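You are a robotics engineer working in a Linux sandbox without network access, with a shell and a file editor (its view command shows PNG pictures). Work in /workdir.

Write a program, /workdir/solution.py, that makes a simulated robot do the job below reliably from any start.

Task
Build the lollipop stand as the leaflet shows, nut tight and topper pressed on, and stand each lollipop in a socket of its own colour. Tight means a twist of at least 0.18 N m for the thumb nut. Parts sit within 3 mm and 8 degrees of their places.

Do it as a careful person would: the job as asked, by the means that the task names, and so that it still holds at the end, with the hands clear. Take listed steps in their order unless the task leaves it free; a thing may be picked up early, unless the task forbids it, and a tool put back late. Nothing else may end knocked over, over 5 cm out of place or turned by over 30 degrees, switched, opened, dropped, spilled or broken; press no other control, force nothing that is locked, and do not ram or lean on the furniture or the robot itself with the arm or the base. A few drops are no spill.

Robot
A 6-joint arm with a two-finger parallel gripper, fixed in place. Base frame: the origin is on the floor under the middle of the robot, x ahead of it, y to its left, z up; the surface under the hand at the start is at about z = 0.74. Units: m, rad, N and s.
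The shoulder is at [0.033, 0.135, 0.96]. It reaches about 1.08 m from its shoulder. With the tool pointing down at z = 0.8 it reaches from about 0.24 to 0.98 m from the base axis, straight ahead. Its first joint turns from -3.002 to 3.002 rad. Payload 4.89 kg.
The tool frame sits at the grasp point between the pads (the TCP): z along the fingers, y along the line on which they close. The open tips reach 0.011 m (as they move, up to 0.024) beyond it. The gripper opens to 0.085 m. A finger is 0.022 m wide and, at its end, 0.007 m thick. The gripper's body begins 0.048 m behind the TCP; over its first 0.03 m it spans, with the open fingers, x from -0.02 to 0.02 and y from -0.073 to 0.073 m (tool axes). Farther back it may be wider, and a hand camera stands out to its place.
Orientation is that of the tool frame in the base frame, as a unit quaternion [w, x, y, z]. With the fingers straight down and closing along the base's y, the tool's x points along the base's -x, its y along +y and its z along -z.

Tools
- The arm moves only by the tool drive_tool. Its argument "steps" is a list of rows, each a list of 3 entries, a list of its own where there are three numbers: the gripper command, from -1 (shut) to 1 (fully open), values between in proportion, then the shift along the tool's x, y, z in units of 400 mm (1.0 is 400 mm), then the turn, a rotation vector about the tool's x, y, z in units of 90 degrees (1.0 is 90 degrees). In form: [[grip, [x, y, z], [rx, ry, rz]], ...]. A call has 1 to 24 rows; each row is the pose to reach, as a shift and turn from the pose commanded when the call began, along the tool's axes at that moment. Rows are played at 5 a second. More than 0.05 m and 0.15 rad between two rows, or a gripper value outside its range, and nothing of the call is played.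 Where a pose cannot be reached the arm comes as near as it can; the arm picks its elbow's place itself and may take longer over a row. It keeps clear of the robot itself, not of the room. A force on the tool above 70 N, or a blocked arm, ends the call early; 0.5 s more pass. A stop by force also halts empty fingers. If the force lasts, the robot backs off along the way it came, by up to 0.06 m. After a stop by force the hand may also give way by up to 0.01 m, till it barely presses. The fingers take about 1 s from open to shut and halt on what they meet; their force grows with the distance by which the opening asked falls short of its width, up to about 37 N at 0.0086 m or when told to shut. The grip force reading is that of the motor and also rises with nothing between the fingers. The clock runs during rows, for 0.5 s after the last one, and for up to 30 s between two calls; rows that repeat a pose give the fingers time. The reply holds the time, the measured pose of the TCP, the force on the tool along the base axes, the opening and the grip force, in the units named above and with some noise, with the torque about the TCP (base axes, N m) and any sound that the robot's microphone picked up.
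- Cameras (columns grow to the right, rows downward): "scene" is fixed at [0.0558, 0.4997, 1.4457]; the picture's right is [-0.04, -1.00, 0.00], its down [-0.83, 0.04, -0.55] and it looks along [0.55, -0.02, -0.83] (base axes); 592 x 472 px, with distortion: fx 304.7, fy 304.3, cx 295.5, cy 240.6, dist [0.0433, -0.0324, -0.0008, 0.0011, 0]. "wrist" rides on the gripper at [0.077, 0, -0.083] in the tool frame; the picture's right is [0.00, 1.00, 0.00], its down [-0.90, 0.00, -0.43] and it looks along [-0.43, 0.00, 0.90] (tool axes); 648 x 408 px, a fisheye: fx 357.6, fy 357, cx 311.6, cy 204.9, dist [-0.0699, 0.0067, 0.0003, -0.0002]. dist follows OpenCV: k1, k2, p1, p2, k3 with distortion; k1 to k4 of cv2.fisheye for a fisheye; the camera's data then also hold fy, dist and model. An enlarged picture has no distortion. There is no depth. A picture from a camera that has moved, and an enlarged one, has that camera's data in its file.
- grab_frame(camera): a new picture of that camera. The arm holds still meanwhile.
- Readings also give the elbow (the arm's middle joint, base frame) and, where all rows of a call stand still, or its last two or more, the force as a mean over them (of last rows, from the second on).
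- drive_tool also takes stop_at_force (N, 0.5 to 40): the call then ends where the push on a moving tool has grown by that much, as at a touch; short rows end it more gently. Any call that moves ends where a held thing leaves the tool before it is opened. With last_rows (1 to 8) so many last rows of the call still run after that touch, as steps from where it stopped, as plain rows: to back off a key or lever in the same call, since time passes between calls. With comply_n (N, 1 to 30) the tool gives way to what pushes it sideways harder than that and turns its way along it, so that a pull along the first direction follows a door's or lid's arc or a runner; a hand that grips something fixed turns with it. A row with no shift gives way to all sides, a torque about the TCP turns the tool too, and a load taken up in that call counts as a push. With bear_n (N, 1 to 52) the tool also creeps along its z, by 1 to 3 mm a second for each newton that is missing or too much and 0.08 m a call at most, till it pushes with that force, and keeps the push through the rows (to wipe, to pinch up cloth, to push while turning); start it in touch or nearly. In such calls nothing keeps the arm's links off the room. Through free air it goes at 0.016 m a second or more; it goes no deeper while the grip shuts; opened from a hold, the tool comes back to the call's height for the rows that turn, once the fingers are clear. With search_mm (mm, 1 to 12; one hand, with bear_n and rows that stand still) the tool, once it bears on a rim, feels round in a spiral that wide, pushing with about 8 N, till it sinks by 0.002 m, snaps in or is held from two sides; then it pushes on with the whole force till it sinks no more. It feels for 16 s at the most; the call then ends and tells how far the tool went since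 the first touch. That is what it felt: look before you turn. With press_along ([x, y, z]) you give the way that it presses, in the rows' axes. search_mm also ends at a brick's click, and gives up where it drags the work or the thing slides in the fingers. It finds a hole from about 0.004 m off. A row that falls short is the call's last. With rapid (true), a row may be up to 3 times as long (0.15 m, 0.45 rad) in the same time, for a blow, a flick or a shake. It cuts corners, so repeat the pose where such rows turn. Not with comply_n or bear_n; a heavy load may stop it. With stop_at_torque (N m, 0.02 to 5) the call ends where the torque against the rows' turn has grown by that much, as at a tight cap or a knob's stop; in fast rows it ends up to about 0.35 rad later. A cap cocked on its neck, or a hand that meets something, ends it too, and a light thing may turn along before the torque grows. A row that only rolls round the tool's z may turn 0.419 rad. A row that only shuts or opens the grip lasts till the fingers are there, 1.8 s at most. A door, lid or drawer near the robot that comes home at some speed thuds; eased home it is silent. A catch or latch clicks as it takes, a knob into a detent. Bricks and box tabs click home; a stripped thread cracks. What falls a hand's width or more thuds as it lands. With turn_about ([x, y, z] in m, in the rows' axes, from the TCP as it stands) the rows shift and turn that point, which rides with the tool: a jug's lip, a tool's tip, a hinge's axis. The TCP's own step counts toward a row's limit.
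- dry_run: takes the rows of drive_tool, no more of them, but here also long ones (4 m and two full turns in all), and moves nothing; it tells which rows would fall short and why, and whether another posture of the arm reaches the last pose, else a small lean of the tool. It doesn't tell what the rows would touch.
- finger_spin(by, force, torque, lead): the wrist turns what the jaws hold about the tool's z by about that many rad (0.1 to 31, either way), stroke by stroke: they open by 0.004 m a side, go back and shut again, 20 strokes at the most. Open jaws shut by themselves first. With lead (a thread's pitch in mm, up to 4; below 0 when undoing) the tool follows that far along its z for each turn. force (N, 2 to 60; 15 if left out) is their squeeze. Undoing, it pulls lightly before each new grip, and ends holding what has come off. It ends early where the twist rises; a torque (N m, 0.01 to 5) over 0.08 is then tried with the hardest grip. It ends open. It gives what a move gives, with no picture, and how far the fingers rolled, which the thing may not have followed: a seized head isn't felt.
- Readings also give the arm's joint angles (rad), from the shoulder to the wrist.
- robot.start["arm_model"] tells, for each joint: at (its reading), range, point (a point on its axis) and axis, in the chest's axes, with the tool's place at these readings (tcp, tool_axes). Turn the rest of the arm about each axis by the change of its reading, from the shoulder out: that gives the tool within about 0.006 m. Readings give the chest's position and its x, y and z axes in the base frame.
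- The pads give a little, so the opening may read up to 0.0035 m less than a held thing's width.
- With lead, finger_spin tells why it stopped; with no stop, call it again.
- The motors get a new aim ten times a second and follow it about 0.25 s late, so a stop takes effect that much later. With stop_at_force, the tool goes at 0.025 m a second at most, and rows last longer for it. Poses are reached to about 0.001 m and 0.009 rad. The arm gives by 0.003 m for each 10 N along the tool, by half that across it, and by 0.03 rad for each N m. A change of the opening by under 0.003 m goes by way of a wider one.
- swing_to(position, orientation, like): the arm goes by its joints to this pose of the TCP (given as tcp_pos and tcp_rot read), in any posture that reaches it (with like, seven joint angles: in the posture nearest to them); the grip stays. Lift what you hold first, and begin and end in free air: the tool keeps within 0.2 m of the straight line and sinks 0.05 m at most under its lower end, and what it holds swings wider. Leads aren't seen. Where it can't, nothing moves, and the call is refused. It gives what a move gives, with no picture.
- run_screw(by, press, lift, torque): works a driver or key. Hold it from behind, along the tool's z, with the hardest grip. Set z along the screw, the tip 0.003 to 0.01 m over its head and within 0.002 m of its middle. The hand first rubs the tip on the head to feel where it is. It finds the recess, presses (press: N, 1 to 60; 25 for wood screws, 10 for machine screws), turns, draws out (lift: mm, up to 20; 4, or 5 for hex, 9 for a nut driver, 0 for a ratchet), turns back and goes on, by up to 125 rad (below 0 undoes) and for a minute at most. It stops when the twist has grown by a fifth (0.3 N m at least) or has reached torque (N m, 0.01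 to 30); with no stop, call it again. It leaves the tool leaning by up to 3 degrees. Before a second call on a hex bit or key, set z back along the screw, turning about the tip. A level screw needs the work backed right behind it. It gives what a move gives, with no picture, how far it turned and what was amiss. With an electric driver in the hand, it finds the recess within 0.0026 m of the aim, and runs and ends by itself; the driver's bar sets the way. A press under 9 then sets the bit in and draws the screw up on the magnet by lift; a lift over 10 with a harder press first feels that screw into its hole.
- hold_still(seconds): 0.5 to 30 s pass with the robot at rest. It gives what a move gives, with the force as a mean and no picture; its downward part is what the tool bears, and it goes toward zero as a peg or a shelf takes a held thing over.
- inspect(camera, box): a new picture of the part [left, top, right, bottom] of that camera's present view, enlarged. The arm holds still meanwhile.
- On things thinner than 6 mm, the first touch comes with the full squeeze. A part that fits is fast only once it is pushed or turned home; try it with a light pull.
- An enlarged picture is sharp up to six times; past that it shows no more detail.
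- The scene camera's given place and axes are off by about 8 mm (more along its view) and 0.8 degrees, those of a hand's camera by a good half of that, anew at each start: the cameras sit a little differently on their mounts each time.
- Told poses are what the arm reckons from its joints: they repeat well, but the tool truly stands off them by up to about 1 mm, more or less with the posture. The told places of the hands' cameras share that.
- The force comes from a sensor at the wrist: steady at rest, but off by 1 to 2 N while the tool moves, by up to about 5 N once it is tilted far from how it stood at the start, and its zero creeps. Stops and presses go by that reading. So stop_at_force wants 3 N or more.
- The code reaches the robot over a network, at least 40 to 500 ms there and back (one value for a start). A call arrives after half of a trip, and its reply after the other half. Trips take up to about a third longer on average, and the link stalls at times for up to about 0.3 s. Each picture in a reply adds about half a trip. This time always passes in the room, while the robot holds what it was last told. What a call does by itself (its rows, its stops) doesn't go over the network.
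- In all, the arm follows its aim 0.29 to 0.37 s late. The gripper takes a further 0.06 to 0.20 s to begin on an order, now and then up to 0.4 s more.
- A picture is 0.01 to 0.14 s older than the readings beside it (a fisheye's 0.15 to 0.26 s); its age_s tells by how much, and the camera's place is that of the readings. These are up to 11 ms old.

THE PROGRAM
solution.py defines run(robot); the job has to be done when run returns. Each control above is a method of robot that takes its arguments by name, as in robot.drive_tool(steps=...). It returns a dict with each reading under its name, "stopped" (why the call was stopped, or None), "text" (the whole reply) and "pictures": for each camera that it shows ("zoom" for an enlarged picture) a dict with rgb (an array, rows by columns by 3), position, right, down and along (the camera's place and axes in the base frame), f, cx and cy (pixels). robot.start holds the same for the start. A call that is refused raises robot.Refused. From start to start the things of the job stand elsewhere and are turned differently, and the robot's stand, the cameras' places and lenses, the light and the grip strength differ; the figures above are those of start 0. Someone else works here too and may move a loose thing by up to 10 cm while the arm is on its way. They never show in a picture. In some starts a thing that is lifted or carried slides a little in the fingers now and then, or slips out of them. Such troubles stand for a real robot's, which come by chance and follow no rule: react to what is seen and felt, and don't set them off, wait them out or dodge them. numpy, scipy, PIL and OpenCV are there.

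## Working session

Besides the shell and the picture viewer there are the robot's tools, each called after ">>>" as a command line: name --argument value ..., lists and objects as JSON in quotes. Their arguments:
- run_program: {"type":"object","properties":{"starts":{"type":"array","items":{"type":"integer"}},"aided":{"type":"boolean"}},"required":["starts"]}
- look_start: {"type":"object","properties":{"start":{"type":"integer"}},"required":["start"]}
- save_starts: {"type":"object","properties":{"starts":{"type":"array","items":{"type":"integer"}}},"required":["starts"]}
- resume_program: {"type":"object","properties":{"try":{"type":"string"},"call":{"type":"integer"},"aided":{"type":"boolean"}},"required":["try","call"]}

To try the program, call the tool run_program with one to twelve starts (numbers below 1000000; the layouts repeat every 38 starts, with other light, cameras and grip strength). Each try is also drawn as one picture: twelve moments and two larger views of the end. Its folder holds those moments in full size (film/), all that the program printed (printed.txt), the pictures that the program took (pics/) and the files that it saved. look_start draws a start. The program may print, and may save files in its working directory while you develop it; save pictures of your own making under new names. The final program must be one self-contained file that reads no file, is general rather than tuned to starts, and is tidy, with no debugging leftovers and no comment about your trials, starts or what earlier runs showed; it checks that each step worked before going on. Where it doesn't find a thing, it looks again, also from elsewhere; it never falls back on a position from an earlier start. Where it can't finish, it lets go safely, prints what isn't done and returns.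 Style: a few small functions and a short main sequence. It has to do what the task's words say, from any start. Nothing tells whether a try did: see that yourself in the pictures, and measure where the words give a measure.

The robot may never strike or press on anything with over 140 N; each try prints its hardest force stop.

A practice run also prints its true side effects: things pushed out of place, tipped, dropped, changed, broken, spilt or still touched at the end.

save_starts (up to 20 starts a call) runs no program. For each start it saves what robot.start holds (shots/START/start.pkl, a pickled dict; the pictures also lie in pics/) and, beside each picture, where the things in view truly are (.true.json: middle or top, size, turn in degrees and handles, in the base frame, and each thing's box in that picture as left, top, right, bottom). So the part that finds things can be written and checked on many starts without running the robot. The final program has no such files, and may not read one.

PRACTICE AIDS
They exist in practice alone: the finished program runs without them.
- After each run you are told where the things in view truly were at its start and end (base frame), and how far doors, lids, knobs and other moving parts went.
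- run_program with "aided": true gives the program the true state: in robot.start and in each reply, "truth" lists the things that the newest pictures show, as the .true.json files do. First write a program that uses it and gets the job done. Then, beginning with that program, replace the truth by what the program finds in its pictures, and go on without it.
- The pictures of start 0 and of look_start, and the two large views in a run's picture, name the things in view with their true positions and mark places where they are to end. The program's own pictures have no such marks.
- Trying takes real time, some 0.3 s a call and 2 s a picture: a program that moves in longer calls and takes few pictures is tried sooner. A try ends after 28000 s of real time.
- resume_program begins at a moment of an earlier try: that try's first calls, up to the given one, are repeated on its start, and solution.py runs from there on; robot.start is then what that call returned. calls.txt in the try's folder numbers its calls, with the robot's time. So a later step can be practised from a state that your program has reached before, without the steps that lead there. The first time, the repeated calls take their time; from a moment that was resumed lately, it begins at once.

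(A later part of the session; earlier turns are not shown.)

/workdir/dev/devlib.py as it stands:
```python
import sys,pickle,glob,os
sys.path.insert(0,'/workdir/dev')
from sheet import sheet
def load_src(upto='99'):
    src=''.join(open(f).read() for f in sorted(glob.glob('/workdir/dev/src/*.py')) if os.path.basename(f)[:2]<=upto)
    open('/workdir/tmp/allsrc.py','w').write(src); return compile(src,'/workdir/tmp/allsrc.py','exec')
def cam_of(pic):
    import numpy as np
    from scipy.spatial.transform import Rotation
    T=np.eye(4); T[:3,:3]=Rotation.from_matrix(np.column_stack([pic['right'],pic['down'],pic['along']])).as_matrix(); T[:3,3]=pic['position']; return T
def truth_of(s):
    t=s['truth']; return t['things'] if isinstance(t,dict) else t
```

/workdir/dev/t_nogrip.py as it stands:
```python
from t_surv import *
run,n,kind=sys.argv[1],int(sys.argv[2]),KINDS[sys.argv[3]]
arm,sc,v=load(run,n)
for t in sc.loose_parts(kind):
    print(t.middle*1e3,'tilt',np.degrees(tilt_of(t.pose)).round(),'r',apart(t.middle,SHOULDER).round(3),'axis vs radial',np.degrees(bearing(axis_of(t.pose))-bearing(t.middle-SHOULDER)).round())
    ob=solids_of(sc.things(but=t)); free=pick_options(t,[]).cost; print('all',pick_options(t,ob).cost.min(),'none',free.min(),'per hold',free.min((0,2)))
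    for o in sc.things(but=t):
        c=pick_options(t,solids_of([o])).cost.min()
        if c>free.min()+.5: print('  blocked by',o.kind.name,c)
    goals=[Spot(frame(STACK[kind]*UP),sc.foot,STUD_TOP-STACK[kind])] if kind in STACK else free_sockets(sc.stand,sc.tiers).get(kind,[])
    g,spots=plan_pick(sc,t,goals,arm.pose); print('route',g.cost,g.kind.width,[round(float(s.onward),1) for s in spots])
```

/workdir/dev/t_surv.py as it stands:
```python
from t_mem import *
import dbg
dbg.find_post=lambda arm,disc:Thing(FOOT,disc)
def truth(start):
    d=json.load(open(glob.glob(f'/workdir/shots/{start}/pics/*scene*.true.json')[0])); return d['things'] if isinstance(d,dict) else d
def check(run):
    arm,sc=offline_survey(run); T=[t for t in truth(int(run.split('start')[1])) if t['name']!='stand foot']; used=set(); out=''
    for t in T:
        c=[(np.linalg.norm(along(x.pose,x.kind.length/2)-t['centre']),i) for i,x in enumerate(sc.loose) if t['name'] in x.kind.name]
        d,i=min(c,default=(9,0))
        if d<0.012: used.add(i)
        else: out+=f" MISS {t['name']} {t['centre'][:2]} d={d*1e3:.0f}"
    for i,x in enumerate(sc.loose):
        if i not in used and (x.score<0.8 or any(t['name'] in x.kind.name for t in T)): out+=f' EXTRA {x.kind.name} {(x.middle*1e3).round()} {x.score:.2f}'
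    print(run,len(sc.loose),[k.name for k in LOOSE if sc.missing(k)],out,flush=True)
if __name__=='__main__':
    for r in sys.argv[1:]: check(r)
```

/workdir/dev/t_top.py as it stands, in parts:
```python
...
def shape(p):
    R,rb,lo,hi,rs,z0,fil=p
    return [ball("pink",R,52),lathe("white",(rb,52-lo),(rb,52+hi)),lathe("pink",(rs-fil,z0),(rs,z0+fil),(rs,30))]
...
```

View /workdir/tmp/a1.png

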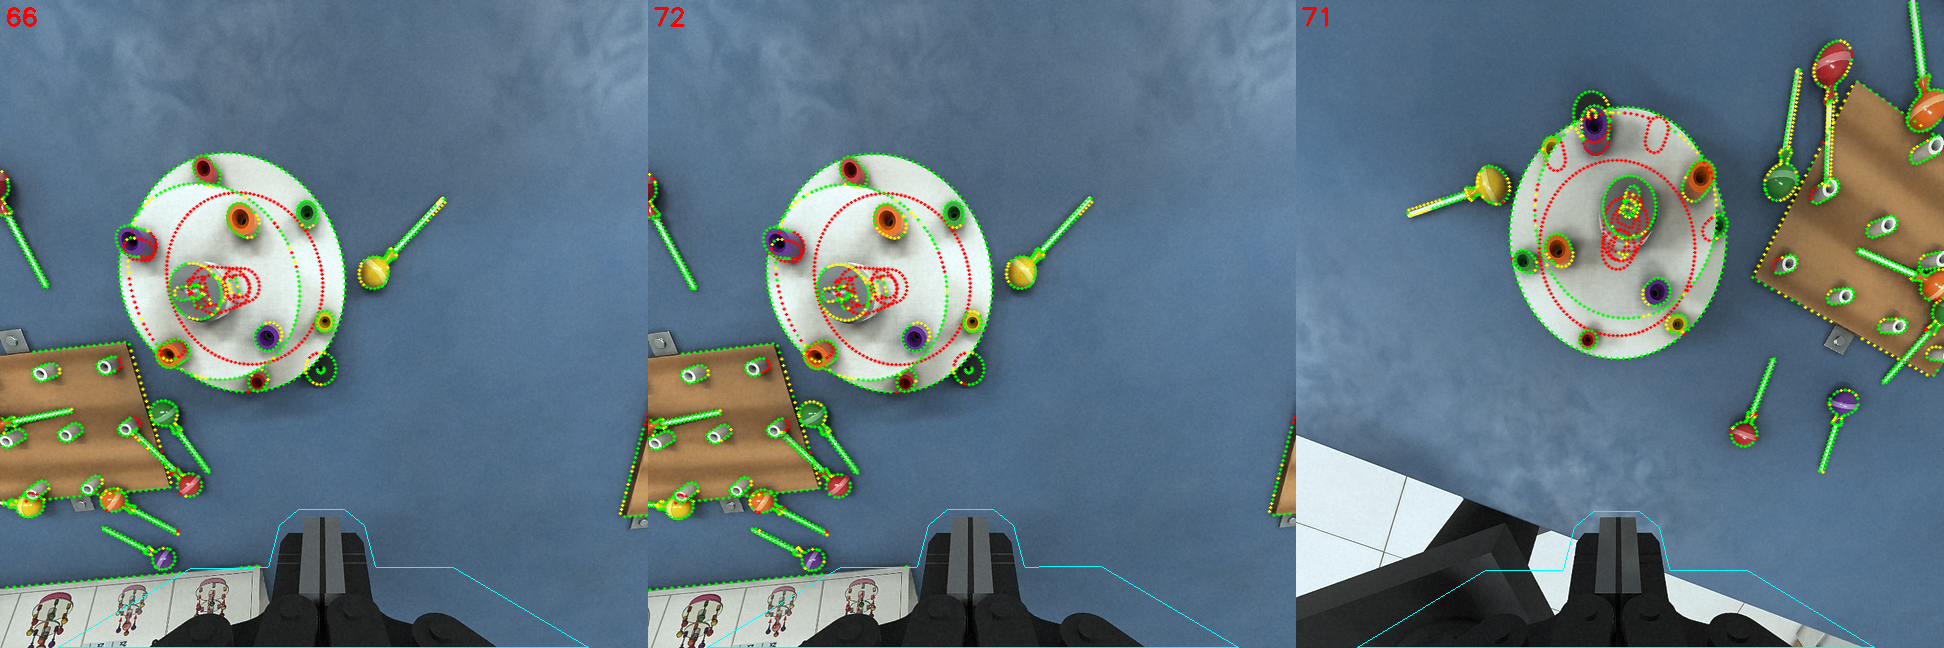

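```bash
cd /workdir/dev; cat src/20_vision.py src/50_arm.py; grep -E "confirm|ON TIER|DRAW|PICK" ../runs/041_start1111/log.txt | sed -n '/collar/p' | cut -c1-150 | head -40; grep -A25 "DROP purple" ../runs/041_start1228/log.txt | cut -c1-190 | head -60
```

```text
# ---------------------------------------------------------------- pictures and model fitting

TABLE_RGB = np.array([75.0, 98.0, 122.0], np.float32)
HUES = {  # hue and its tolerance (degrees), least saturation
    "table": (-123, 30, 0.055), "wood": (58, 9, 0.11), "pink": (3, 12, 0.11), "red": (25, 10, 0.22),
    "orange": (43, 8, 0.2), "yellow": (79, 12, 0.15), "green": (155, 35, 0.1), "purple": (-58, 24, 0.1)}


def white_balance(pictures):
    """Gains that give the table's blue its usual colour."""
    rgb = np.float32([cv2.blur(picture["rgb"], (3, 3))[::4, ::4] for picture in pictures]).reshape(-1, 3)
    blueness = (rgb[:, 2] - rgb[:, 0]) / (rgb.sum(1) + 1)
    return TABLE_RGB / np.median(rgb[(blueness > min(0.06, np.percentile(blueness, 90))) & (rgb.sum(1) > 100)], 0)


class View:
    """A picture with its camera's pose, corrected by `fix`; `blind` marks what is hidden."""

    def __init__(self, picture, balance, fix=np.eye(4)):
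        self.rgb = picture["rgb"].astype(np.float32) * balance
        axes = np.column_stack([picture[name] for name in ("right", "down", "along")])
        self.camera, self.f = frame(picture["position"], turn(rotvec_of(axes))) @ fix, picture["f"]
        self.middle = np.array([picture["cx"], picture["cy"]])
        self.blind = np.zeros(self.rgb.shape[:2], np.uint8)
        smooth = cv2.GaussianBlur(self.rgb, (0, 0), 0.8)
        light = smooth.mean(2)
        r, g, b = np.moveaxis(smooth / (3 * light[..., None] + 6), 2, 0)
        saturation, hue = cv2.cartToPolar(r - g, (r + g) / 2 - b, angleInDegrees=True)
        masks = {name: (abs((hue - mean + 180) % 360 - 180) < spread) & (saturation > least)
                 for name, (mean, spread, least) in HUES.items()}
        table = masks["table"]
        self.level = np.median(light[table]) if table.mean() > 0.03 else 0.5 * np.percentile(light, 90)
        plain = (saturation < 0.1) & ~table
        masks["white"] = plain & (light > 0.9 * self.level)
        masks["grey"] = plain & (light > 0.55 * self.level)
        masks["black"] = plain & (light < 0.62 * self.level)
        masks["dark"] = plain | (light < 0.62 * self.level)  # even where it glares
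        masks["metal"] = ~table & ~masks["pink"]
        self.masks = masks

    def behind(self, solids):
        """The same view with what these convex solids cover left out."""
        view = copy(self)
        view.blind = self.blind.copy()
        for points in solids:
            pixels = self.project(points.reshape(-1, 3)).clip(-9000, 9000)
            cv2.fillConvexPoly(view.blind, cv2.convexHull(pixels.round().astype(np.int32)), 1)
        return view

    def moved(self, fix):
        view = copy(self)
        view.camera = self.camera @ fix
        return view

    def depth(self, points):
        return (points - place_of(self.camera)) @ axis_of(self.camera)

    def project(self, points):
        local = (points - place_of(self.camera)) @ self.camera[:3, :3]
        return self.f * local[..., :2] / np.maximum(local[..., 2:], 0.01) + self.middle

    def lift(self, pixels, height):
        """The points at this height that the pixels show."""
        flat = (np.asarray(pixels) - self.middle) / self.f
        rays = np.concatenate([flat, np.ones_like(flat[..., :1])], -1) @ self.camera[:3, :3].T
        eye = place_of(self.camera)
        return eye + rays * (height - eye[2]) / np.minimum(rays[..., 2:], -0.05)

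    def scale(self, point):
        """Pixels for a metre at this point."""
        return self.f / max(self.depth(point), 0.01)

    def shows(self, points):
        return sample(1 - self.blind, self.project(points)) > 0.99

    def looks_down_on(self, point):
        return angle_between(place_of(self.camera) - point, UP) < 1.15


def sample(image, pixels):
    """The image's values at these pixels; zero outside it."""
    flat = np.asarray(pixels, np.float32).reshape(-1, 2)
    grid = np.pad(flat, ((0, -len(flat) % 256 or 256), (0, 0))).reshape(-1, 256, 2)
    values = cv2.remap(np.asarray(image, np.float32), grid, None, cv2.INTER_LINEAR)
    return values.reshape(-1, *image.shape[2:])[:len(flat)].reshape(np.shape(pixels)[:-1] + image.shape[2:])


def silhouette(view, pose, piece):
    """The corners of a convex piece's outline: in the piece's frame, and in the picture."""
    pixels = view.project(apply(pose, piece.points))
    corners = cv2.convexHull(pixels.astype(np.float32), returnPoints=False).ravel()
    return piece.points[corners], pixels[corners]


def sides(polygon):
    """Outward normals and lengths of a convex polygon's sides."""
    steps = np.roll(polygon, -1, 0) - polygon
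    return unit(steps[:, ::-1] * [1, -1]), np.linalg.norm(steps, axis=1)


def outline(view, pose, shape):
    """For each coloured piece: visible points of its outline, with their normals in the picture."""
    hulls = [silhouette(view, pose, piece) for piece in shape]
    covers = []
    for corners, polygon in hulls:
        nearness = 1 / np.maximum(view.depth(apply(pose, corners)), 0.01)
        plane = np.linalg.lstsq(np.c_[polygon, np.ones(len(polygon))], nearness, rcond=None)[0]
        normals = sides(polygon)[0]
        covers.append((normals, (normals * polygon).sum(1), plane, polygon.min(0) - 2, polygon.max(0) + 2))
    for piece, (corners, polygon), own in zip(shape, hulls, covers):
        if piece.colour is None or len(polygon) < 3:
            continue
        normals, lengths = sides(polygon)
        ends = np.cumsum(lengths)
        count = int(np.clip(ends[-1] / 4, 12, 120))
        marks = (np.arange(count) + 0.5) * ends[-1] / count
        side = np.searchsorted(ends, marks)
        share = ((ends[side] - marks) / lengths[side])[:, None]
        points = share * corners[side] + (1 - share) * corners[(side + 1) % len(corners)]
        world = apply(pose, points)
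        pixels, depth = view.project(world), view.depth(world)
        seen = sample(1 - view.blind, pixels + 3 * normals[side]) * sample(1 - view.blind, pixels) > 0.99
        for other, (walls, limits, plane, low, high) in zip(shape, covers):
            if other is not piece and (low < own[4]).all() and (high > own[3]).all():
                outside = (pixels @ walls.T - limits).max(1)
                behind = (pixels @ plane[:2] + plane[2]) * (depth - 0.0005) > 1
                seen &= outside > 0.05 if other.colour == piece.colour else (outside > 1.5) | ~behind
        if seen.any():
            yield piece.colour, points[seen], pixels[seen], normals[side][seen]


def find_edges(view, colour, pixels, normals, reach):
    """How far along each normal the colour ends, and whether a clear edge lies there."""
    offsets = np.arange(-reach - 4, reach + 4.1, 0.5)
    lines = pixels[:, None] + offsets[:, None] * normals[:, None]
    rgb = sample(view.rgb, lines)
    change = np.zeros(lines.shape[:2])
    change[:, 2:-2] = np.linalg.norm(rgb[:, 4:] - rgb[:, :-4], axis=2) / view.level
    if colour == "hole":
        light = np.log(rgb.mean(2) + 8)
        gate = np.clip(3 * (np.roll(light, -4, 1) - np.roll(light, 4, 1)), 0, 1)
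    else:
        too_dark = (rgb.mean(2) < 0.35 * view.level) & (colour in LOLLIPOPS)
        share = cv2.blur(np.maximum(sample(view.masks[colour], lines), too_dark), (5, 1))
        gate = np.roll(share, 5, 1) * (1 - 0.6 * np.roll(share, -5, 1))
    score = np.sqrt(change) * (gate + 0.03) * (1 - 0.4 * (offsets / (reach + 4)) ** 2)
    rows = np.arange(len(pixels))[:, None]
    best = score[:, 8:-8].argmax(1)[:, None] + 8
    near = best + np.arange(-3, 4)
    around = near[rows, change[rows, near].argmax(1)[:, None]] + np.arange(-3, 4)
    weights = np.maximum(change[rows, around] - 0.6 * change[rows, around].max(1, keepdims=True), 0) + 1e-9
    clear = (gate[rows, best] > 0.3) & (change[rows, best] > 0.1)
    return (weights * offsets[around]).sum(1) / weights.sum(1), clear[:, 0]


Edges = namedtuple("Edges", "view points normals marks clear")


def match_edges(view, pose, shape, reach):
    """Pair the model's outline with the picture's edges, up to `reach` metres from it."""
    pixels_off = int(np.clip(reach * view.scale(place_of(pose)), 2, 45))
    parts = [(np.zeros((0, 3)), np.zeros((0, 2)), np.zeros(0), np.zeros(0, bool))]
    for colour, points, pixels, normals in outline(view, pose, shape):
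        offsets, clear = find_edges(view, colour, pixels, normals, pixels_off)
        parts.append((points, normals, (pixels * normals).sum(1) + offsets, clear))
    return Edges(view, *map(np.concatenate, zip(*parts)))


def misses(edges, pose):
    return (edges.view.project(apply(pose, edges.points)) * edges.normals).sum(1) - edges.marks


def fit(shape, pose, views, play, reach, pivot=None):
    """Fit a shape to the pictures. `play` is the expected error of the pose: three shifts and three turns
    along its own axes or those of a pivot. Returns the pose with the share of outline that matched."""
    start = pose if pivot is None else pivot
    back, state, play = inv(start) @ pose, np.zeros(6), np.asarray(play, float)
    for stage in np.geomspace(reach, 0.001, 4):
        matches = [match_edges(view, pose, shape, stage) for view in views]
        clear = np.concatenate([edges.clear for edges in matches])
        soft = np.concatenate([np.full(len(edges.clear), max(0.6, 0.3 * stage * edges.view.scale(place_of(pose))))
                               for edges in matches])

        def errors(six):
            moved = start @ twist(six * play) @ back
            return np.concatenate([misses(edges, moved) for edges in matches])

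        for _ in range(5):
            error = errors(state)
            slope = np.stack([(errors(state + 1e-3 * step) - error) / 1e-3 for step in np.eye(6)], 1)
            weight = 0.3 * clear / (1 + (error / soft) ** 2) ** (1 if stage == reach else 2)
            weighted = slope.T * weight
            state -= np.linalg.solve(weighted @ slope + np.eye(6), weighted @ error + state)
        pose = start @ twist(state * play) @ back
    return pose, float((clear & (abs(errors(state)) < 2 * soft)).sum() / max(len(clear), 25))


# ---------------------------------------------------------------- the robot

WIDE, NEAR, AHEAD = [106, 0, 518, 230], [150, 70, 474, 270], [250, 0, 374, 100]  # parts of the wrist camera's view
SHUT_TIPS = np.array([0.011, 0, 0.0195])


class Arm:
    """The robot with its last readings, the pose last asked of it, and its camera's corrections."""

    def __init__(self, robot):
        self.robot, self.sounds = robot, ""
        self.read(robot.start)
        self.aim, self.readings, self.gap = self.pose, 1, FULL_GAP
        self.fix, self.balance = np.eye(4), None
        self.held = None  # a thing with its pose in the tool's frame

    def read(self, reply):
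        if "tcp_pos" in reply:
            self.pose = frame(reply["tcp_pos"], Rotation.from_quat(np.roll(reply["tcp_rot"], -1)).as_matrix())
            self.width, self.torque = reply["width"], reply["wrist_torque"][2]
            self.sounds += reply.get("text", "").partition("heard:")[2].partition("\n")[0]
        return reply

    def call(self, control, **arguments):
        try:
            return self.read(getattr(self.robot, control)(**arguments))
        except self.robot.Refused as refusal:
            raise Trouble(str(refusal)) from refusal

    def track(self, aim):
        """Rows count from the pose last asked, which is never told: average it from the readings."""
        error = inv(aim) @ self.pose
        six = np.concatenate([place_of(error), rotvec_of(error[:3, :3])])
        lost = np.linalg.norm(six[:3]) > 0.003 or np.linalg.norm(six[3:]) > 0.03
        self.readings = 1 if lost else min(self.readings + 1, 5)
        self.aim = aim @ twist(six / self.readings)

    def drive(self, poses, **options):
        """Play rows. Returns why they were stopped, or None."""
        for first in range(0, len(poses), 20):
            chunk = np.array(line([self.aim, poses[first]])[:-1][:4] + list(poses[first:first + 20]))
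            rows = [[2 * float(self.gap) / FULL_GAP - 1, (place_of(row) / 0.4).tolist(),
                     (rotvec_of(row[:3, :3]) / (np.pi / 2)).tolist()] for row in inv(self.aim) @ chunk]
            stopped = self.call("drive_tool", steps=rows, **options)["stopped"]
            self.track(self.pose if stopped else chunk[-1])
            self.check_hold()
            if stopped:
                self.readings = 0
                return stopped
        return None

    def check_hold(self):
        """If the held part is gone, open the fingers at once: they may have shut on something else."""
        if self.held and self.width < max(self.held.kind.width / 2, self.held.kind.width - 0.009):
            kind, self.held = self.held.kind, None
            self.set_gap(kind.width + 0.007)
            raise Trouble(f"the {kind.name} slipped out of the fingers")

    def move(self, rows):
        """Play rows that lead through free air."""
        stopped = self.drive(rows + rows[-1:])
        if stopped or np.linalg.norm(place_of(self.pose) - place_of(rows[-1])) > 0.01:
            raise Trouble(stopped or "the arm fell short")

    def slide(self, *poses):
        """Go straight from pose to pose."""
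        self.move([row for leg in zip((self.aim,) + poses, poses) for row in line(leg)])

    @property
    def points(self):
        """Points all over the hand and what it holds."""
        held = [apply(self.held.pose, part_points(self.held.kind))] if self.held else []
        return np.concatenate([HAND_POINTS] + held)

    def travel(self, goal, relief):
        self.move(crossing(self.aim, goal, relief, self.points))

    def set_gap(self, gap):
        self.gap = gap
        self.drive(2 * [self.aim])

    def snap(self, box=WIDE):
        return self.call("inspect", camera="wrist", box=box)["pictures"]["zoom"]

    def look(self, box=WIDE):
        return View(self.snap(box), self.balance, self.fix).behind(hand_solids(self.pose, self.width))


def lookout(target, height, roll=0.0, lean=0.0, angle=0.2):
    """A tool pose at this height from which the camera sees a point at this angle from the fingers'
    direction. The fingers lean away from the robot by `lean`."""
    z = np.sin(lean) * heading(bearing(target - SHOULDER)) - np.cos(lean) * UP
    tool = tool_pose(target * [1, 1, 0] + height * UP, z, np.float64(roll))
    for _ in range(3):
        eye, ray = apply(tool, EYE)[0], tool[:3, :3] @ [-np.sin(angle), 0, np.cos(angle)]
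        tool = tool_pose(place_of(tool) + target - (eye + ray * (target[2] - eye[2]) / ray[2]), z, np.float64(roll))
    return within_reach(tool)


def survey_poses(foot, turned=0.0):
    """Tool poses whose pictures cover the table round the foot."""
    middle = bearing(foot - SHOULDER) + 0.13 + turned
    far = min(apart(foot, SHOULDER) + 0.27, 0.83)
    rows = [(far, 1.24, 0.11, angle) for angle in (-0.6, -0.2, 0.2, 0.6)]
    rows += [(far / 2 + 0.1, 1.15, 0, angle) for angle in (0.6, 0, -0.6)]
    return [lookout(SHOULDER * [1, 1, 0] + radius * heading(middle + angle) + TABLE * UP, height, 3 * turned, lean)
            for radius, height, lean, angle in rows]


def foot_poses(foot):
    """Tool poses that show the foot from five sides."""
    return [lookout(foot, *way) for way in ((1.06, -2.2, 0.25, 0.2), (1.06, -1.1, 0, 0), (1.06, 0, -0.2, 0.25),
                                            (1.14, 1.1, 0, 0.3), (1.06, 2.2, 0.1, -0.05))]
[ 121  279.1] PICK collar [-11. 641. 744.] tilt 0 goals 1
[ 123  284.2]   #41 confirm collar s 1.00 moved [-0.1 -0.5  0. ] tilt 0
[ 143  325.0]   #48 confirm collar s 0.12 moved [-2.5  0.7  0. ] tilt 1
[ 147  332.0]   #50 confirm collar s 0.08 moved [-1.  -0.2 -0. ] tilt 90
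[ 151  340.2] PICK collar [ -9. 641. 744.] tilt 0 goals 1
[ 153  345.9]   #53 confirm collar s 1.00 moved [ 0.1  0.1 -0. ] tilt 0
[ 174  386.0] ?? ON TIER [('collar', array([-61.,  37.,   4.]), np.float64(0.79))]
[ 177  395.9]   #60 confirm collar s 0.62 moved [0.4 0.1 0. ] tilt 0
[ 188  416.9] ?? ON TIER [('collar', array([-61.,  36.,   4.]), np.float64(0.67))]
[ 191  426.5]   #66 confirm collar s 0.62 moved [0.2 0.1 0. ] tilt 0
[ 195  434.0]   #68 confirm collar s 0.08 moved [-0.4 -0.4 -0. ] tilt 90
[ 201  445.3]   #71 confirm collar s 0.37 moved [-0.7 -2.3  0. ] tilt 0
[ 213  468.5]   #77 confirm collar s 0.40 moved [ 2.1 -2.9  0. ] tilt 0
[ 217  477.1]   #79 confirm collar s 0.24 moved [0.7 2.5 0. ] tilt 0
[ 229  499.6]   #85 confirm collar s 0.32 moved [ 0.2 -1.4 -0. ] tilt 0
[ 235  512.1]   #88 confirm collar s 0.12 moved [-0.9 -1.  -0. ] tilt 90
[ 245  530.2] PICK collar [570. 325. 752.] tilt 0 goals 1
[ 247  535.3]   #94 confirm collar s 0.15 moved [1. 4. 0.] tilt 0
[ 261  567.9]   #100 confirm collar s 0.27 moved [0.3 1.6 0. ] tilt 1
[ 267  578.9]   #103 confirm collar s 0.26 moved [-0.7  1.3 -0. ] tilt 90
[ 279  601.2]   #109 confirm collar s 0.59 moved [-0.3 -0.8 -0. ] tilt 91
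[ 283  609.8]   #111 confirm collar s 0.16 moved [1.1 0.  0. ] tilt 0
[ 310  658.9] PICK collar [513. 286. 752.] tilt 0 goals 1
[ 312  664.0]   #125 confirm collar s 0.36 moved [-3.2  0.6 -0. ] tilt 2
[ 324  688.6] ?? ON TIER [('collar', array([-61.,  37.,   4.]), np.float64(0.58))]
[ 342  725.6]   #139 confirm collar s 0.24 moved [-0.5 -1.9 -0. ] tilt 0
[ 350  740.9]   #143 confirm collar s 0.48 moved [ 1.  -1.1  0. ] tilt 90
[ 373  784.7]   #154 confirm collar s 0.04 moved [-0.3 -0.7 -0. ] tilt 90
[ 384  805.1] ?? ON TIER [('collar', array([-61.,  36.,   4.]), np.float64(0.61))]
[ 429  890.6]   #181 confirm collar s 0.59 moved [0.2 0.2 0. ] tilt 0
[ 440  911.6] ?? ON TIER [('collar', array([-61.,  36.,   4.]), np.float64(0.4))]
[ 475  979.1]   #203 confirm collar s 0.30 moved [ 2.  -0.2  0.1] tilt 90
[ 487 1001.6]   #209 confirm collar s 0.41 moved [ 0.9 -1.8  0. ] tilt 91
[ 499 1024.4] ?? ON TIER [('collar', array([-61.,  37.,   4.]), np.float64(0.46))]
[ 529 1081.6]   #229 confirm collar s 0.32 moved [-3.8 -3.4 -0. ] tilt 0
[ 545 1111.3]   #237 confirm collar s 0.26 moved [-0.4 -3.4  0. ] tilt 2
[ 559 1142.2]   #243 confirm collar s 0.15 moved [0.4 0.8 0. ] tilt 0
[ 589 1195.3]   #258 confirm collar s 0.12 moved [-1.4 -0.6 -0. ] tilt 0
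[ 605 1225.3]   #266 confirm collar s 0.19 moved [ 1.2 -3.   0.1] tilt 90
[ 660 1329.2] PICK collar [570. 325. 752.] tilt 0 goals 1
[ 722 1465.1] ?? DROP purple lollipop [ 62.  -5. 317.]
[ 723 1466.1]     drive_tool   ['heard: thud'] F [0.3, 0.0, 0.7] z 1.0389 w 0.0412 
[ 725 1469.4] !! TROUBLE the purple lollipop slipped out of the fingers
[ 736 1487.1]   #185 find_stand [0.81, 0.88, 0.72] [(array([-0.1, -0.1,  0. ]), 0.0), (array([-0.1, -0. ,  0. ]), 0.0), (array([0.5, 0.3, 0.1]), -0.1)]
[ 736 1487.1]   #185 shows green lollipop True [0.0, 0.44]
[ 736 1487.1]   #185 shows orange lollipop True [0.68]
[ 736 1487.1]   #185 shows purple lollipop True [0.67]
[ 736 1487.1]   #185 shows purple lollipop False [0.0, 0.11, 0.0, 0.0, 0.0]
[ 739 1495.2]   #186 shows purple lollipop False [0.09]
[ 761 1529.7]   #197 observe: gone [] new [('purple lollipop', array([566., 580., 753.]), 0.81)]
[ 763 1535.4]   #198 confirm purple lollipop s 0.08 moved [-0.   0.4  0. ] tilt 82
[ 763 1535.4] !! TROUBLE the purple lollipop is not where it was
[ 774 1554.9]   #203 find_stand [0.8, 0.86, 0.73] [(array([-0.1, -0. ,  0.1]), 0.0), (array([-0.,  0.,  0.]), 0.2), (array([ 0., -0.,  0.]), -0.0)]
[ 774 1554.9]   #203 shows green lollipop True [0.0, 0.48]
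[ 774 1554.9]   #203 shows purple lollipop True [0.6]
[ 774 1554.9]   #203 shows purple lollipop False [0.0, 0.11, 0.0, 0.0, 0.0]
[ 777 1563.0]   #204 shows purple lollipop False [0.09]
[ 799 1597.7]   #215 observe: gone [] new [('purple lollipop', array([566., 580., 753.]), np.float64(0.59))]
[ 801 1602.0]   #216 confirm purple lollipop s 0.08 moved [-0.1  0.4  0.1] tilt 82
[ 801 1602.0] !! TROUBLE the purple lollipop is not where it was
[ 810 1617.9]   #220 observe: gone [] new [('purple lollipop', array([566., 581., 753.]), np.float64(0.6))]
[ 824 1641.2]   #227 confirm purple lollipop s 0.04 moved [0.  0.1 0. ] tilt 82
[ 824 1641.2] !! TROUBLE the purple lollipop is not where it was
[ 835 1660.7]   #232 find_stand [0.82, 0.87, 0.74] [(array([0. , 0.2, 0.1]), -0.2), (array([0. , 0. , 0.2]), -0.3), (array([-0.,  0., -0.]), -0.2)]
[ 835 1660.7]   #232 shows green lollipop True [0.0, 0.44]
[ 835 1660.7]   #232 shows orange lollipop True [0.68]
```

```bash
cd /workdir/dev; python3 dbg.py 041_start1228 197 198 216; cp ../tmp/a.png ../tmp/a1.png;  python3 dbg.py 041_start1111 60 66 68; cp ../tmp/a.png ../tmp/a2.png; python3 dbg.py 041_start1267 25 26 27 28 29 30; cp ../tmp/a.png ../tmp/a3.png; python3 -c "
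import cv2,numpy as np
a=[cv2.imread(f'/workdir/tmp/a{i}.png') for i in (1,2,3)]
a=[cv2.resize(x,(1620,int(x.shape[0]*1620/x.shape[1]))) for x in a]
cv2.imwrite('/workdir/tmp/b.png',np.vstack(a[:2])); print([x.shape for x in a])"
```

```text
[(540, 1620, 3), (540, 1620, 3), (1080, 1620, 3)]
```

View /workdir/tmp/b.png

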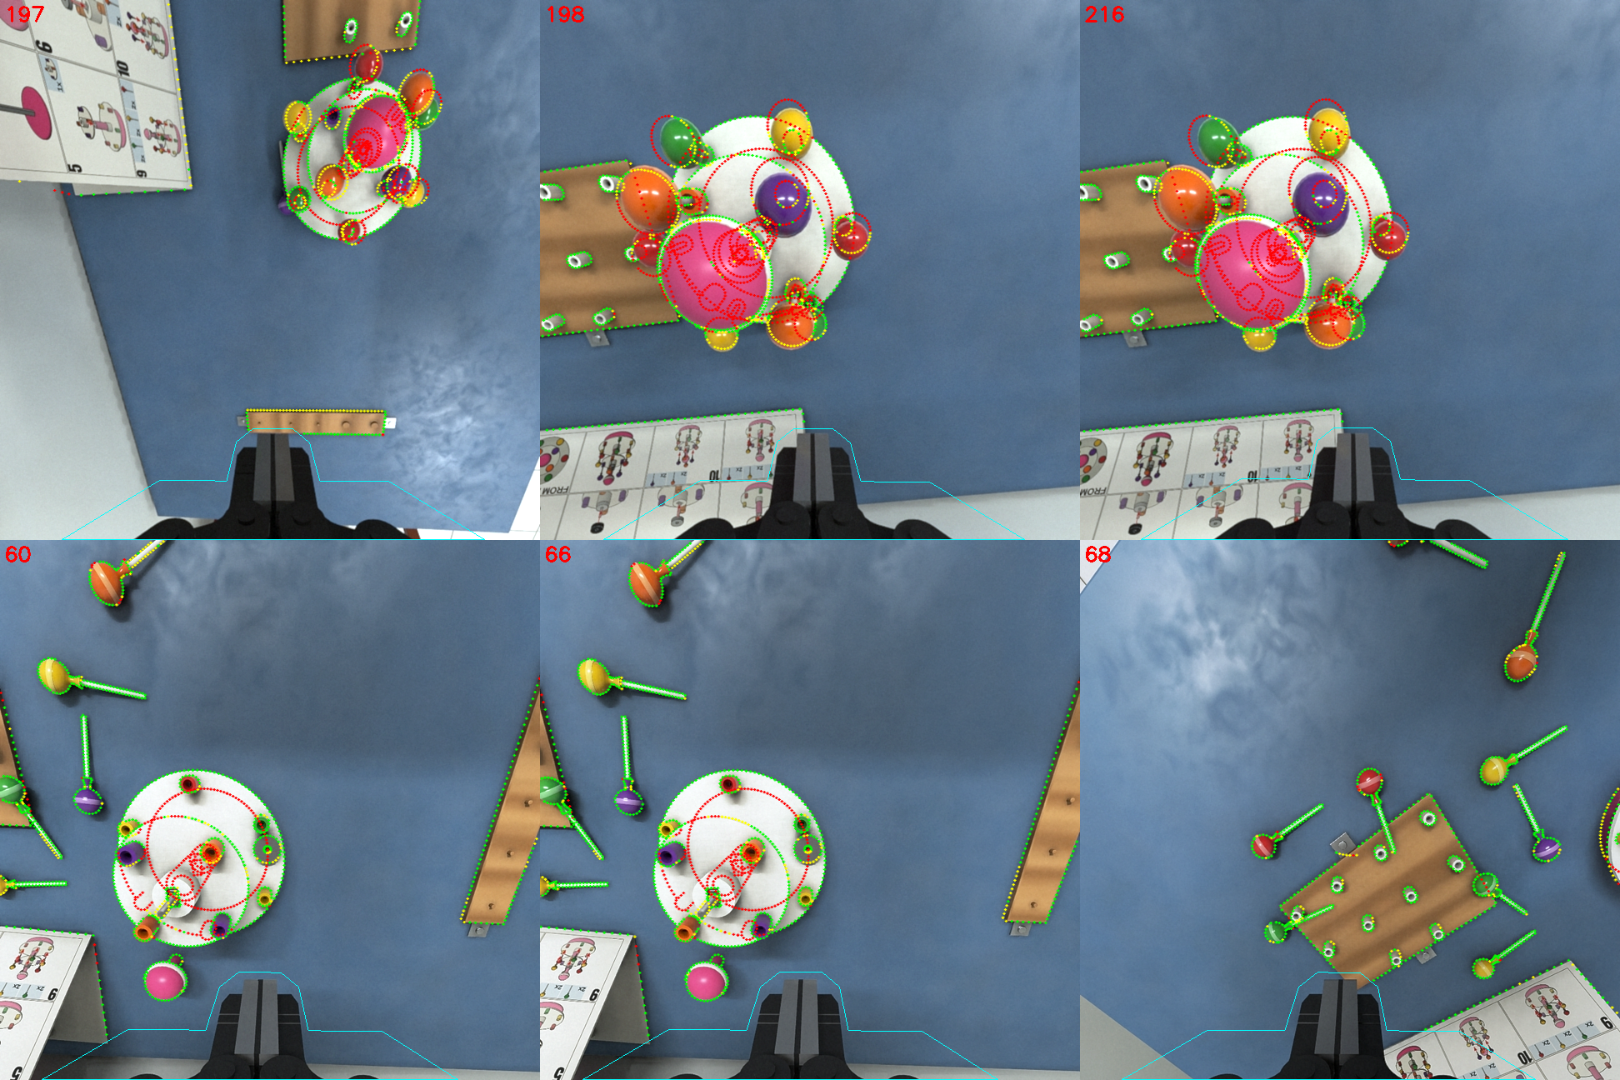

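```bash
cd /workdir/dev; python3 t_nogrip.py 041_start1228 198 "purple lollipop"; cat edit.py; cat x_debug.py | head -150
```

```text
[565.8 580.  753.2] tilt 82.0 r 0.77 axis vs radial 93.0
all inf none 0.18036485989343695 per hold [inf inf inf inf 3.  2.4 1.9 1.3 0.6 0.2 0.4 1.1 1.8 2.5 inf 2.6 2.1 2.3 3.  3.7 4.4 4.9 4.5 3.7 3.2 2.2 3.  3.4 4.7 5.1 inf 7.7 6.8 6.1 4.3 3.7 3.1 2.1 2.9 3.3 4.6 4.8 inf 7.7 6.7 5.9]
  blocked by foot 2.9725306837905574
  blocked by large tier inf
  blocked by small tier 4.290529223376048
  blocked by topper 4.7161958037437754
  blocked by green lollipop inf
  blocked by yellow lollipop 1.8461502690604359
  blocked by orange lollipop 2.4449045171109427
  blocked by orange lollipop 4.7161958037437754
  blocked by purple lollipop 1.8039457267040988
route inf 0.027 [0.0]
def sub(p,*pairs):
    p='/workdir/dev/'+('' if p.startswith('x_') else 'src/')+p; s=open(p).read()
    for a,b in pairs:
        assert s.count(a)>=1,(p,a)
        s=s.replace(a,b)
    open(p,'w').write(s)
def cut(p,start,end,new):
    p='/workdir/dev/'+('' if p.startswith('x_') else 'src/')+p; s=open(p).read(); a=s.index(start); b=s.index(end,a+1) if end else len(s)
    open(p,'w').write(s[:a]+new+s[b:])


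# ================================================================ development only
import pickle as _pickle, time as _time, os as _os, traceback as _tb
_log = open("log.txt", "w", buffering=1)
_state = dict(n=0, calls=0, clock=0, arm=None, scene=None, im=None, view=None)
np.set_printoptions(precision=1, suppress=True, linewidth=200)


def _say(*a):
    print(f"[{_state['calls']:4d} {_state['clock']:6.1f}]", *a, file=_log)


def _wrap(owner, name):
    def deco(new):
        old = owner[name] if isinstance(owner, dict) else getattr(owner, name)
        def both(*a, **k):
            return new(old, *a, **k)
        if isinstance(owner, dict):
            owner[name] = both
        else:
            setattr(owner, name, both)
    return deco


def _mm(v):
    return np.asarray(v) * 1000


def _lean(hold):
    a = -axis_of(hold)
    return np.degrees([np.arctan2(a[0], a[2]), np.arcsin(a[1])])


@_wrap(Arm, "call")
def _(old, self, control, **k):
    _state["arm"] = self
    _state["calls"] += 1
    if _state["clock"] > _state.get("cap", 1900):
        raise SystemError("out of time")
    r = old(self, control, **k)
    _state["clock"] = r.get("clock", _state["clock"])
    _state["truth"] = r.get("truth")
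    _state["grip"] = max(_state.get("grip", 0), r.get("gripper_force", 0))
    _state.setdefault("twists", []).append(r.get("wrist_torque", [0, 0, 0])[2])
    if "out of reach" in r.get("text", ""):
        _say("  ?? SHORT", r["text"].partition("out of reach")[2].partition("\n")[0])
    if _state["calls"] == 1:
        _say(list(r))
    heard = [l for l in r.get("text", "").split("\n") if "heard" in l]
    if r.get("stopped") or heard or control == "finger_spin":
        _say("   ", control, "STOP" if r.get("stopped") else "", (r.get("stopped") or "").split(": the force on the tool changed")[0], heard or "", "F", r.get("contact_force"), "z", r.get("tcp_pos")[2], "w", r.get("width"), r["text"].split("\n")[0][:150] if control == "finger_spin" else "")
    return r


@_wrap(Arm, "snap")
def _(old, self, *a):
    shot = old(self, *a), self.pose, self.width
    _state["n"] += 1
    _os.makedirs("shots", exist_ok=True)
    scene = _state["scene"]
    pack = lambda things: [(t.kind.name, t.pose.copy()) for t in things]
    pic = dict(shot[0], rgb=cv2.imencode(".png", shot[0]["rgb"])[1])
    _pickle.dump(dict(pic=pic, tool=shot[1], width=shot[2], fix=self.fix, balance=self.balance, truth=_state["truth"],
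                      held=pack([self.held] if self.held else []), calls=_state["calls"],
                      scene=scene and dict(fixtures=pack(scene.things()[:4]), stand=pack(scene.stand), loose=pack(scene.loose), bare=scene.bare, failed=list(scene.failed_grips))),
                 open(f"shots/{_state['n']:03d}.pkl", "wb"))
    return shot[0]


@_wrap(Scene, "__init__")
def _(old, self, *a):
    old(self, *a)
    _state["scene"] = self
    _say("scene: foot", _mm(place_of(self.foot.pose)), "yaw", np.degrees(bearing(self.foot.pose[:3, 0])).round(1), round(self.foot.score, 2),
         "fixtures", [round(t.score, 2) for t in self.things()[:3]], "loose", len(self.loose),
         [(t.kind.name, round(t.score, 2)) for t in self.loose if t.score < 0.75], "fix", _mm(place_of(_state["arm"].fix)), np.degrees(rotvec_of(_state["arm"].fix[:3, :3])))


@_wrap(Scene, "confirm")
def _(old, self, thing, view):
    before, known = thing.pose, list(self.loose)
    seen = refit(thing, [self.unhidden(view, thing)], 0.008, self.floor)
    _say(f"  #{_state['n']} confirm", thing.kind.name, f"s {seen.score:.2f} moved", _mm(seen.middle - thing.middle), f"tilt {np.degrees(tilt_of(seen.pose)):.0f}")
    old(self, thing, view)
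    if np.linalg.norm(seen.middle - thing.middle) > 0.003 or abs(tilt_of(seen.pose) - tilt_of(thing.pose)) > 0.2:
        _say("  ?? RESEEN", thing.kind.name, _mm(thing.middle - seen.middle), f"tilt {np.degrees(tilt_of(thing.pose)):.0f}")


@_wrap(Scene, "observe")
def _(old, self, view):
    known = list(self.loose)
    old(self, view)
    gone, new = [t for t in known if t not in self.loose], [t for t in self.loose if t not in known]
    if gone or new:
        _say(f"  #{_state['n']} observe: gone", [(t.kind.name, _mm(t.middle).round()) for t in gone], "new", [(t.kind.name, _mm(t.middle).round(), round(t.score, 2)) for t in new])


@_wrap(Scene, "fit_host")
def _(old, self, host, view):
    before, _state["fits"] = host.pose, []
    try:
        old(self, host, view)
    finally:
        _say(f"       host {host.kind.name}", _mm(place_of(host.pose) - place_of(before)), "turn", np.degrees(rotvec_of(host.pose[:3, :3] @ before[:3, :3].T)), "s", _state["fits"])


@_wrap(globals(), "fit")
def _(old, *a):
    r = old(*a)
    _state.setdefault("fits", []).append(round(float(r[1]), 2))
    return r


@_wrap(globals(), "measure_hold")
def _(old, arm):
    before, _state["fits"] = arm.held, []
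    try:
        return old(arm)
    finally:
        h, k = arm.held, arm.held.kind
        _say(f"  #{_state['n']} hold s", _state["fits"], "grip", _mm(along(h.pose, k.grip)), "lean", _lean(h.pose), "tip moved", _mm(place_of(h.pose) - place_of(before.pose)), f"w {arm.width * 1000:.1f}")
        if np.linalg.norm(place_of(h.pose) - place_of(before.pose)) > 0.004:
            _say("  ?? HOLD CHANGED", k.name, _mm(place_of(h.pose) - place_of(before.pose)), f"#{_state['n']}")


@_wrap(globals(), "grasp")
def _(old, arm, scene, thing, grip):
    _say("   grasp", "BY STICK" * (grip.kind is not thing.kind), f"cost {grip.cost:.1f} gap {grip.gap * 1000:.0f} lean", _lean(inv(grip.tool) @ thing.pose).round(), f"tool tilt {180 - np.degrees(tilt_of(grip.tool)):.0f}")
    return old(arm, scene, thing, grip)


@_wrap(globals(), "pick")
def _(old, arm, scene, thing, goals):
    _say("PICK", thing.kind.name, _mm(thing.middle).round(), f"tilt {np.degrees(tilt_of(thing.pose)):.0f}", "goals", len(goals))
    return old(arm, scene, thing, goals)


@_wrap(globals(), "lower")
def _(old, arm, spot, tool):
    r = old(arm, spot, tool)
    _say("   lower on" if r else "  ?? MISSED", spot.host.kind.name if spot.host else "table", f"short {(arm.pose[2, 3] - tool[2, 3]) * 1000:.1f} raised {((tool @ arm.held.pose)[2, 3] - spot.pose[2, 3]) * 1000:.1f}", "side", _mm(place_of(arm.pose) - place_of(tool))[:2], arm.held.kind.name)
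    return r


@_wrap(Scene, "shows")
def _(old, self, thing, views):
    _state["fits"] = []
    r = old(self, thing, views)
    if len(views) == 1 or _state["fits"][-1] < 0.7:
```

View /workdir/tmp/a3.png

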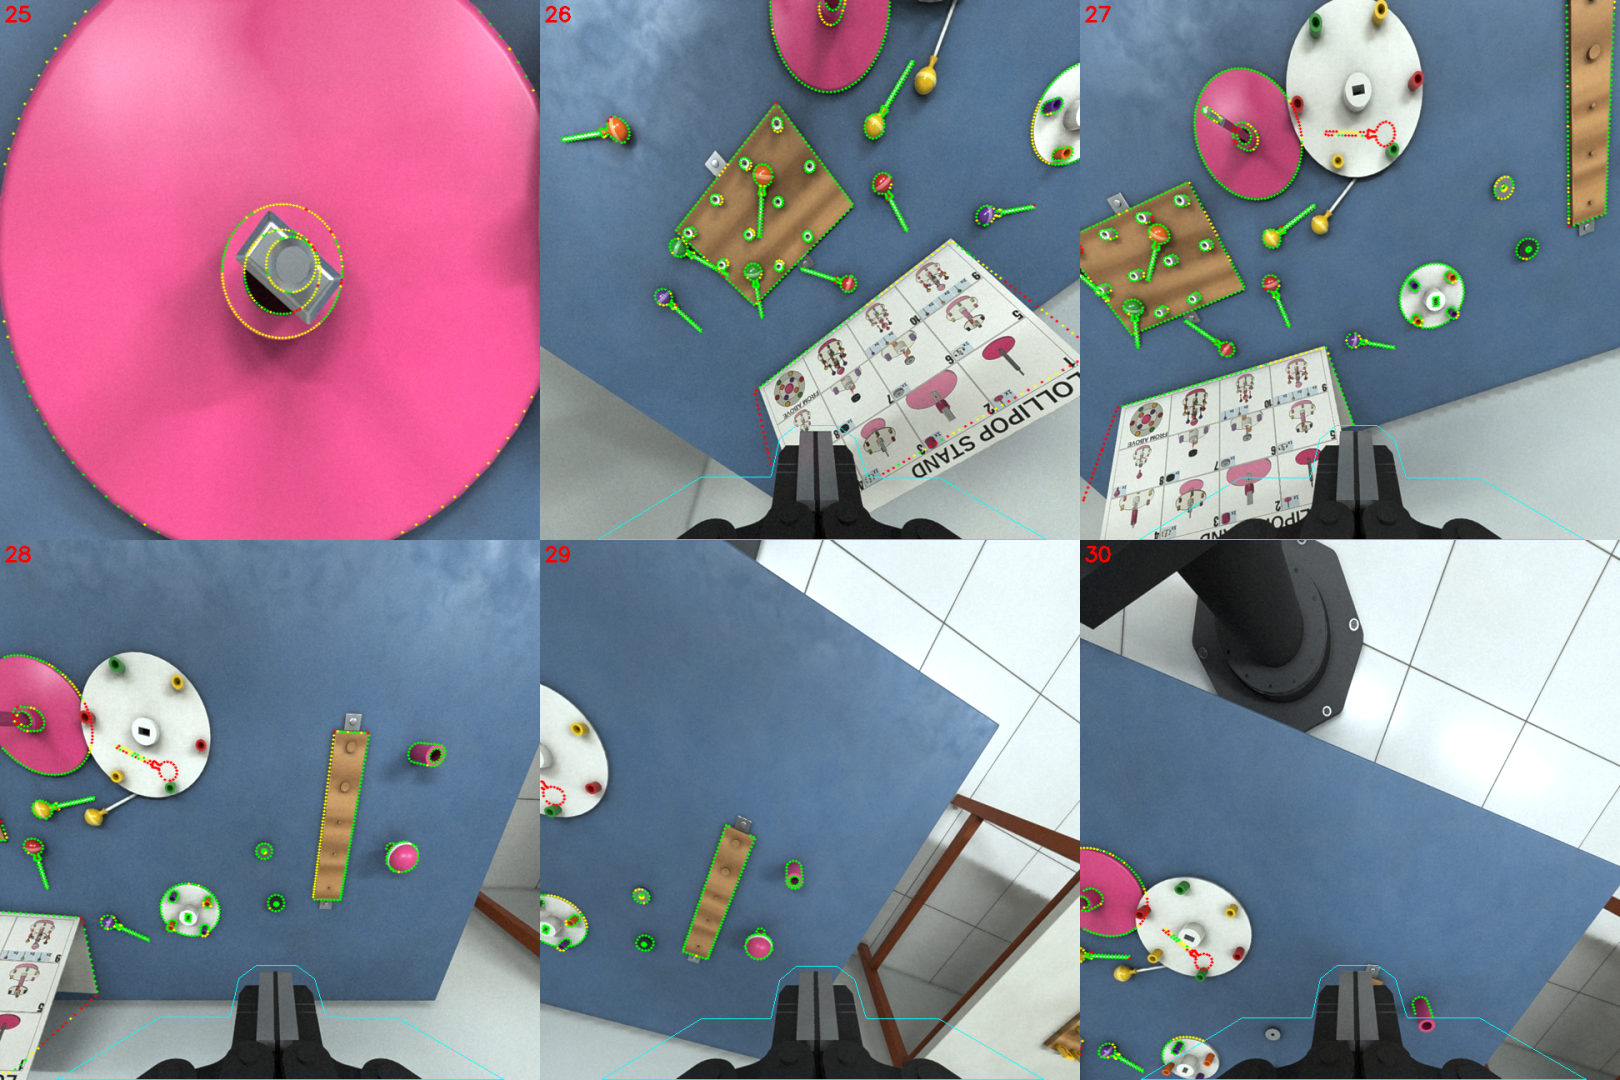

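```bash
cd /workdir/runs; ls -d 0{27,30,31,32,33,37}_* | wc -l; cat 0{27,30,31,32,33,37}_*/log.txt | grep "slipped" | sed -e 's/.*TROUBLE the //' -e 's/ slipped.*//' | sort | uniq -c; cat 0{27,30,31,32,33,37}_*/log.txt | grep "PICK" | sed -e 's/.*PICK //' -e 's/ \[.*//' | sort | uniq -c; for d in 0{27,30,31,32,33,37}_*; do echo -n "$(grep -c slipped $d/log.txt) "; done; echo; cat 0{27,30,31,32,33,37}_*/log.txt | grep -B3 "slipped" | grep -E "drive_tool" | cut -c1-190 | head -50
```

```text
48
      1 collar
      4 green lollipop
      1 large tier
      1 long sleeve
      4 orange lollipop
      2 purple lollipop
      2 red lollipop
      1 short sleeve
      1 topper
     50 collar
    152 green lollipop
     53 large tier
     53 long sleeve
    152 orange lollipop
    136 purple lollipop
    139 red lollipop
     55 short sleeve
     50 small tier
     48 thumb nut
     52 topper
    132 yellow lollipop
0 1 1 1 0 0 0 0 0 0 0 0 2 0 0 0 0 0 0 0 0 0 0 0 0 0 1 0 0 0 0 0 0 0 0 1 3 0 0 0 0 1 0 2 1 0 3 0 
[  35   89.5]     drive_tool STOP stopped in row 17: the held thing left the tool; the commanded pose is now the measured one ['heard: thud'] F [-4.9, 0.9, -0.5] z 0.9807 w 0.0 
[  51  119.7]     drive_tool STOP stopped in row 9: the held thing left the tool; the commanded pose is now the measured one  F [1.4, -0.3, -1.4] z 0.97 w 0.0 
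[ 227  601.7]     drive_tool STOP stopped in row 9: the held thing left the tool; the commanded pose is now the measured one ['heard: thud'] F [1.2, -0.7, 0.6] z 0.9378 w 0.0 
[ 437  971.0]     drive_tool STOP stopped in row 20: the held thing left the tool; the commanded pose is now the measured one ['heard: thud, thud'] F [0.5, 1.8, 0.4] z 0.9194 w 0.0 
[ 556 1210.8]     drive_tool STOP stopped in row 15: the held thing left the tool; the commanded pose is now the measured one  F [-0.3, 3.4, -1.2] z 1.0665 w 0.0 
[ 405  983.4]     drive_tool STOP stopped in row 11: the held thing left the tool; the commanded pose is now the measured one ['heard: thud'] F [-0.4, 0.9, 1.1] z 1.0224 w 0.0 
[ 346  745.2]     drive_tool STOP stopped in row 13: the held thing left the tool; the commanded pose is now the measured one ['heard: thud'] F [0.0, 2.3, -0.4] z 0.8925 w 0.0 
[ 466  981.4]     drive_tool STOP stopped in row 18: the held thing left the tool; the commanded pose is now the measured one ['heard: thud'] F [1.3, 0.6, 0.2] z 0.862 w 0.0 
[ 626 1296.6]     drive_tool STOP stopped in row 14: the held thing left the tool; the commanded pose is now the measured one  F [0.1, 1.6, -0.7] z 0.855 w 0.0 
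[  66  185.2]     drive_tool STOP stopped in row 15: the held thing left the tool; the commanded pose is now the measured one ['heard: thud'] F [0.9, -0.9, -1.2] z 1.0005 w 0.0 
[ 445 1099.4]     drive_tool   ['heard: thud'] F [-1.1, 0.5, -1.4] z 0.8371 w 0.0175 
[ 115  266.5]     drive_tool STOP stopped in row 16: the held thing left the tool; the commanded pose is now the measured one  F [0.1, 1.4, 0.3] z 0.9795 w 0.0 
[ 437 1093.2]     drive_tool STOP stopped in row 17: the held thing left the tool; the commanded pose is now the measured one  F [0.1, -1.3, 0.6] z 0.7965 w 0.0 
[ 461 1149.0]     drive_tool   ['heard: thud, thud'] F [0.6, -0.7, 0.5] z 1.0723 w 0.0 
[ 481 1197.9]     drive_tool STOP stopped in row 20: the held thing left the tool; the commanded pose is now the measured one  F [0.4, -1.2, -0.4] z 0.8456 w 0.0 
```

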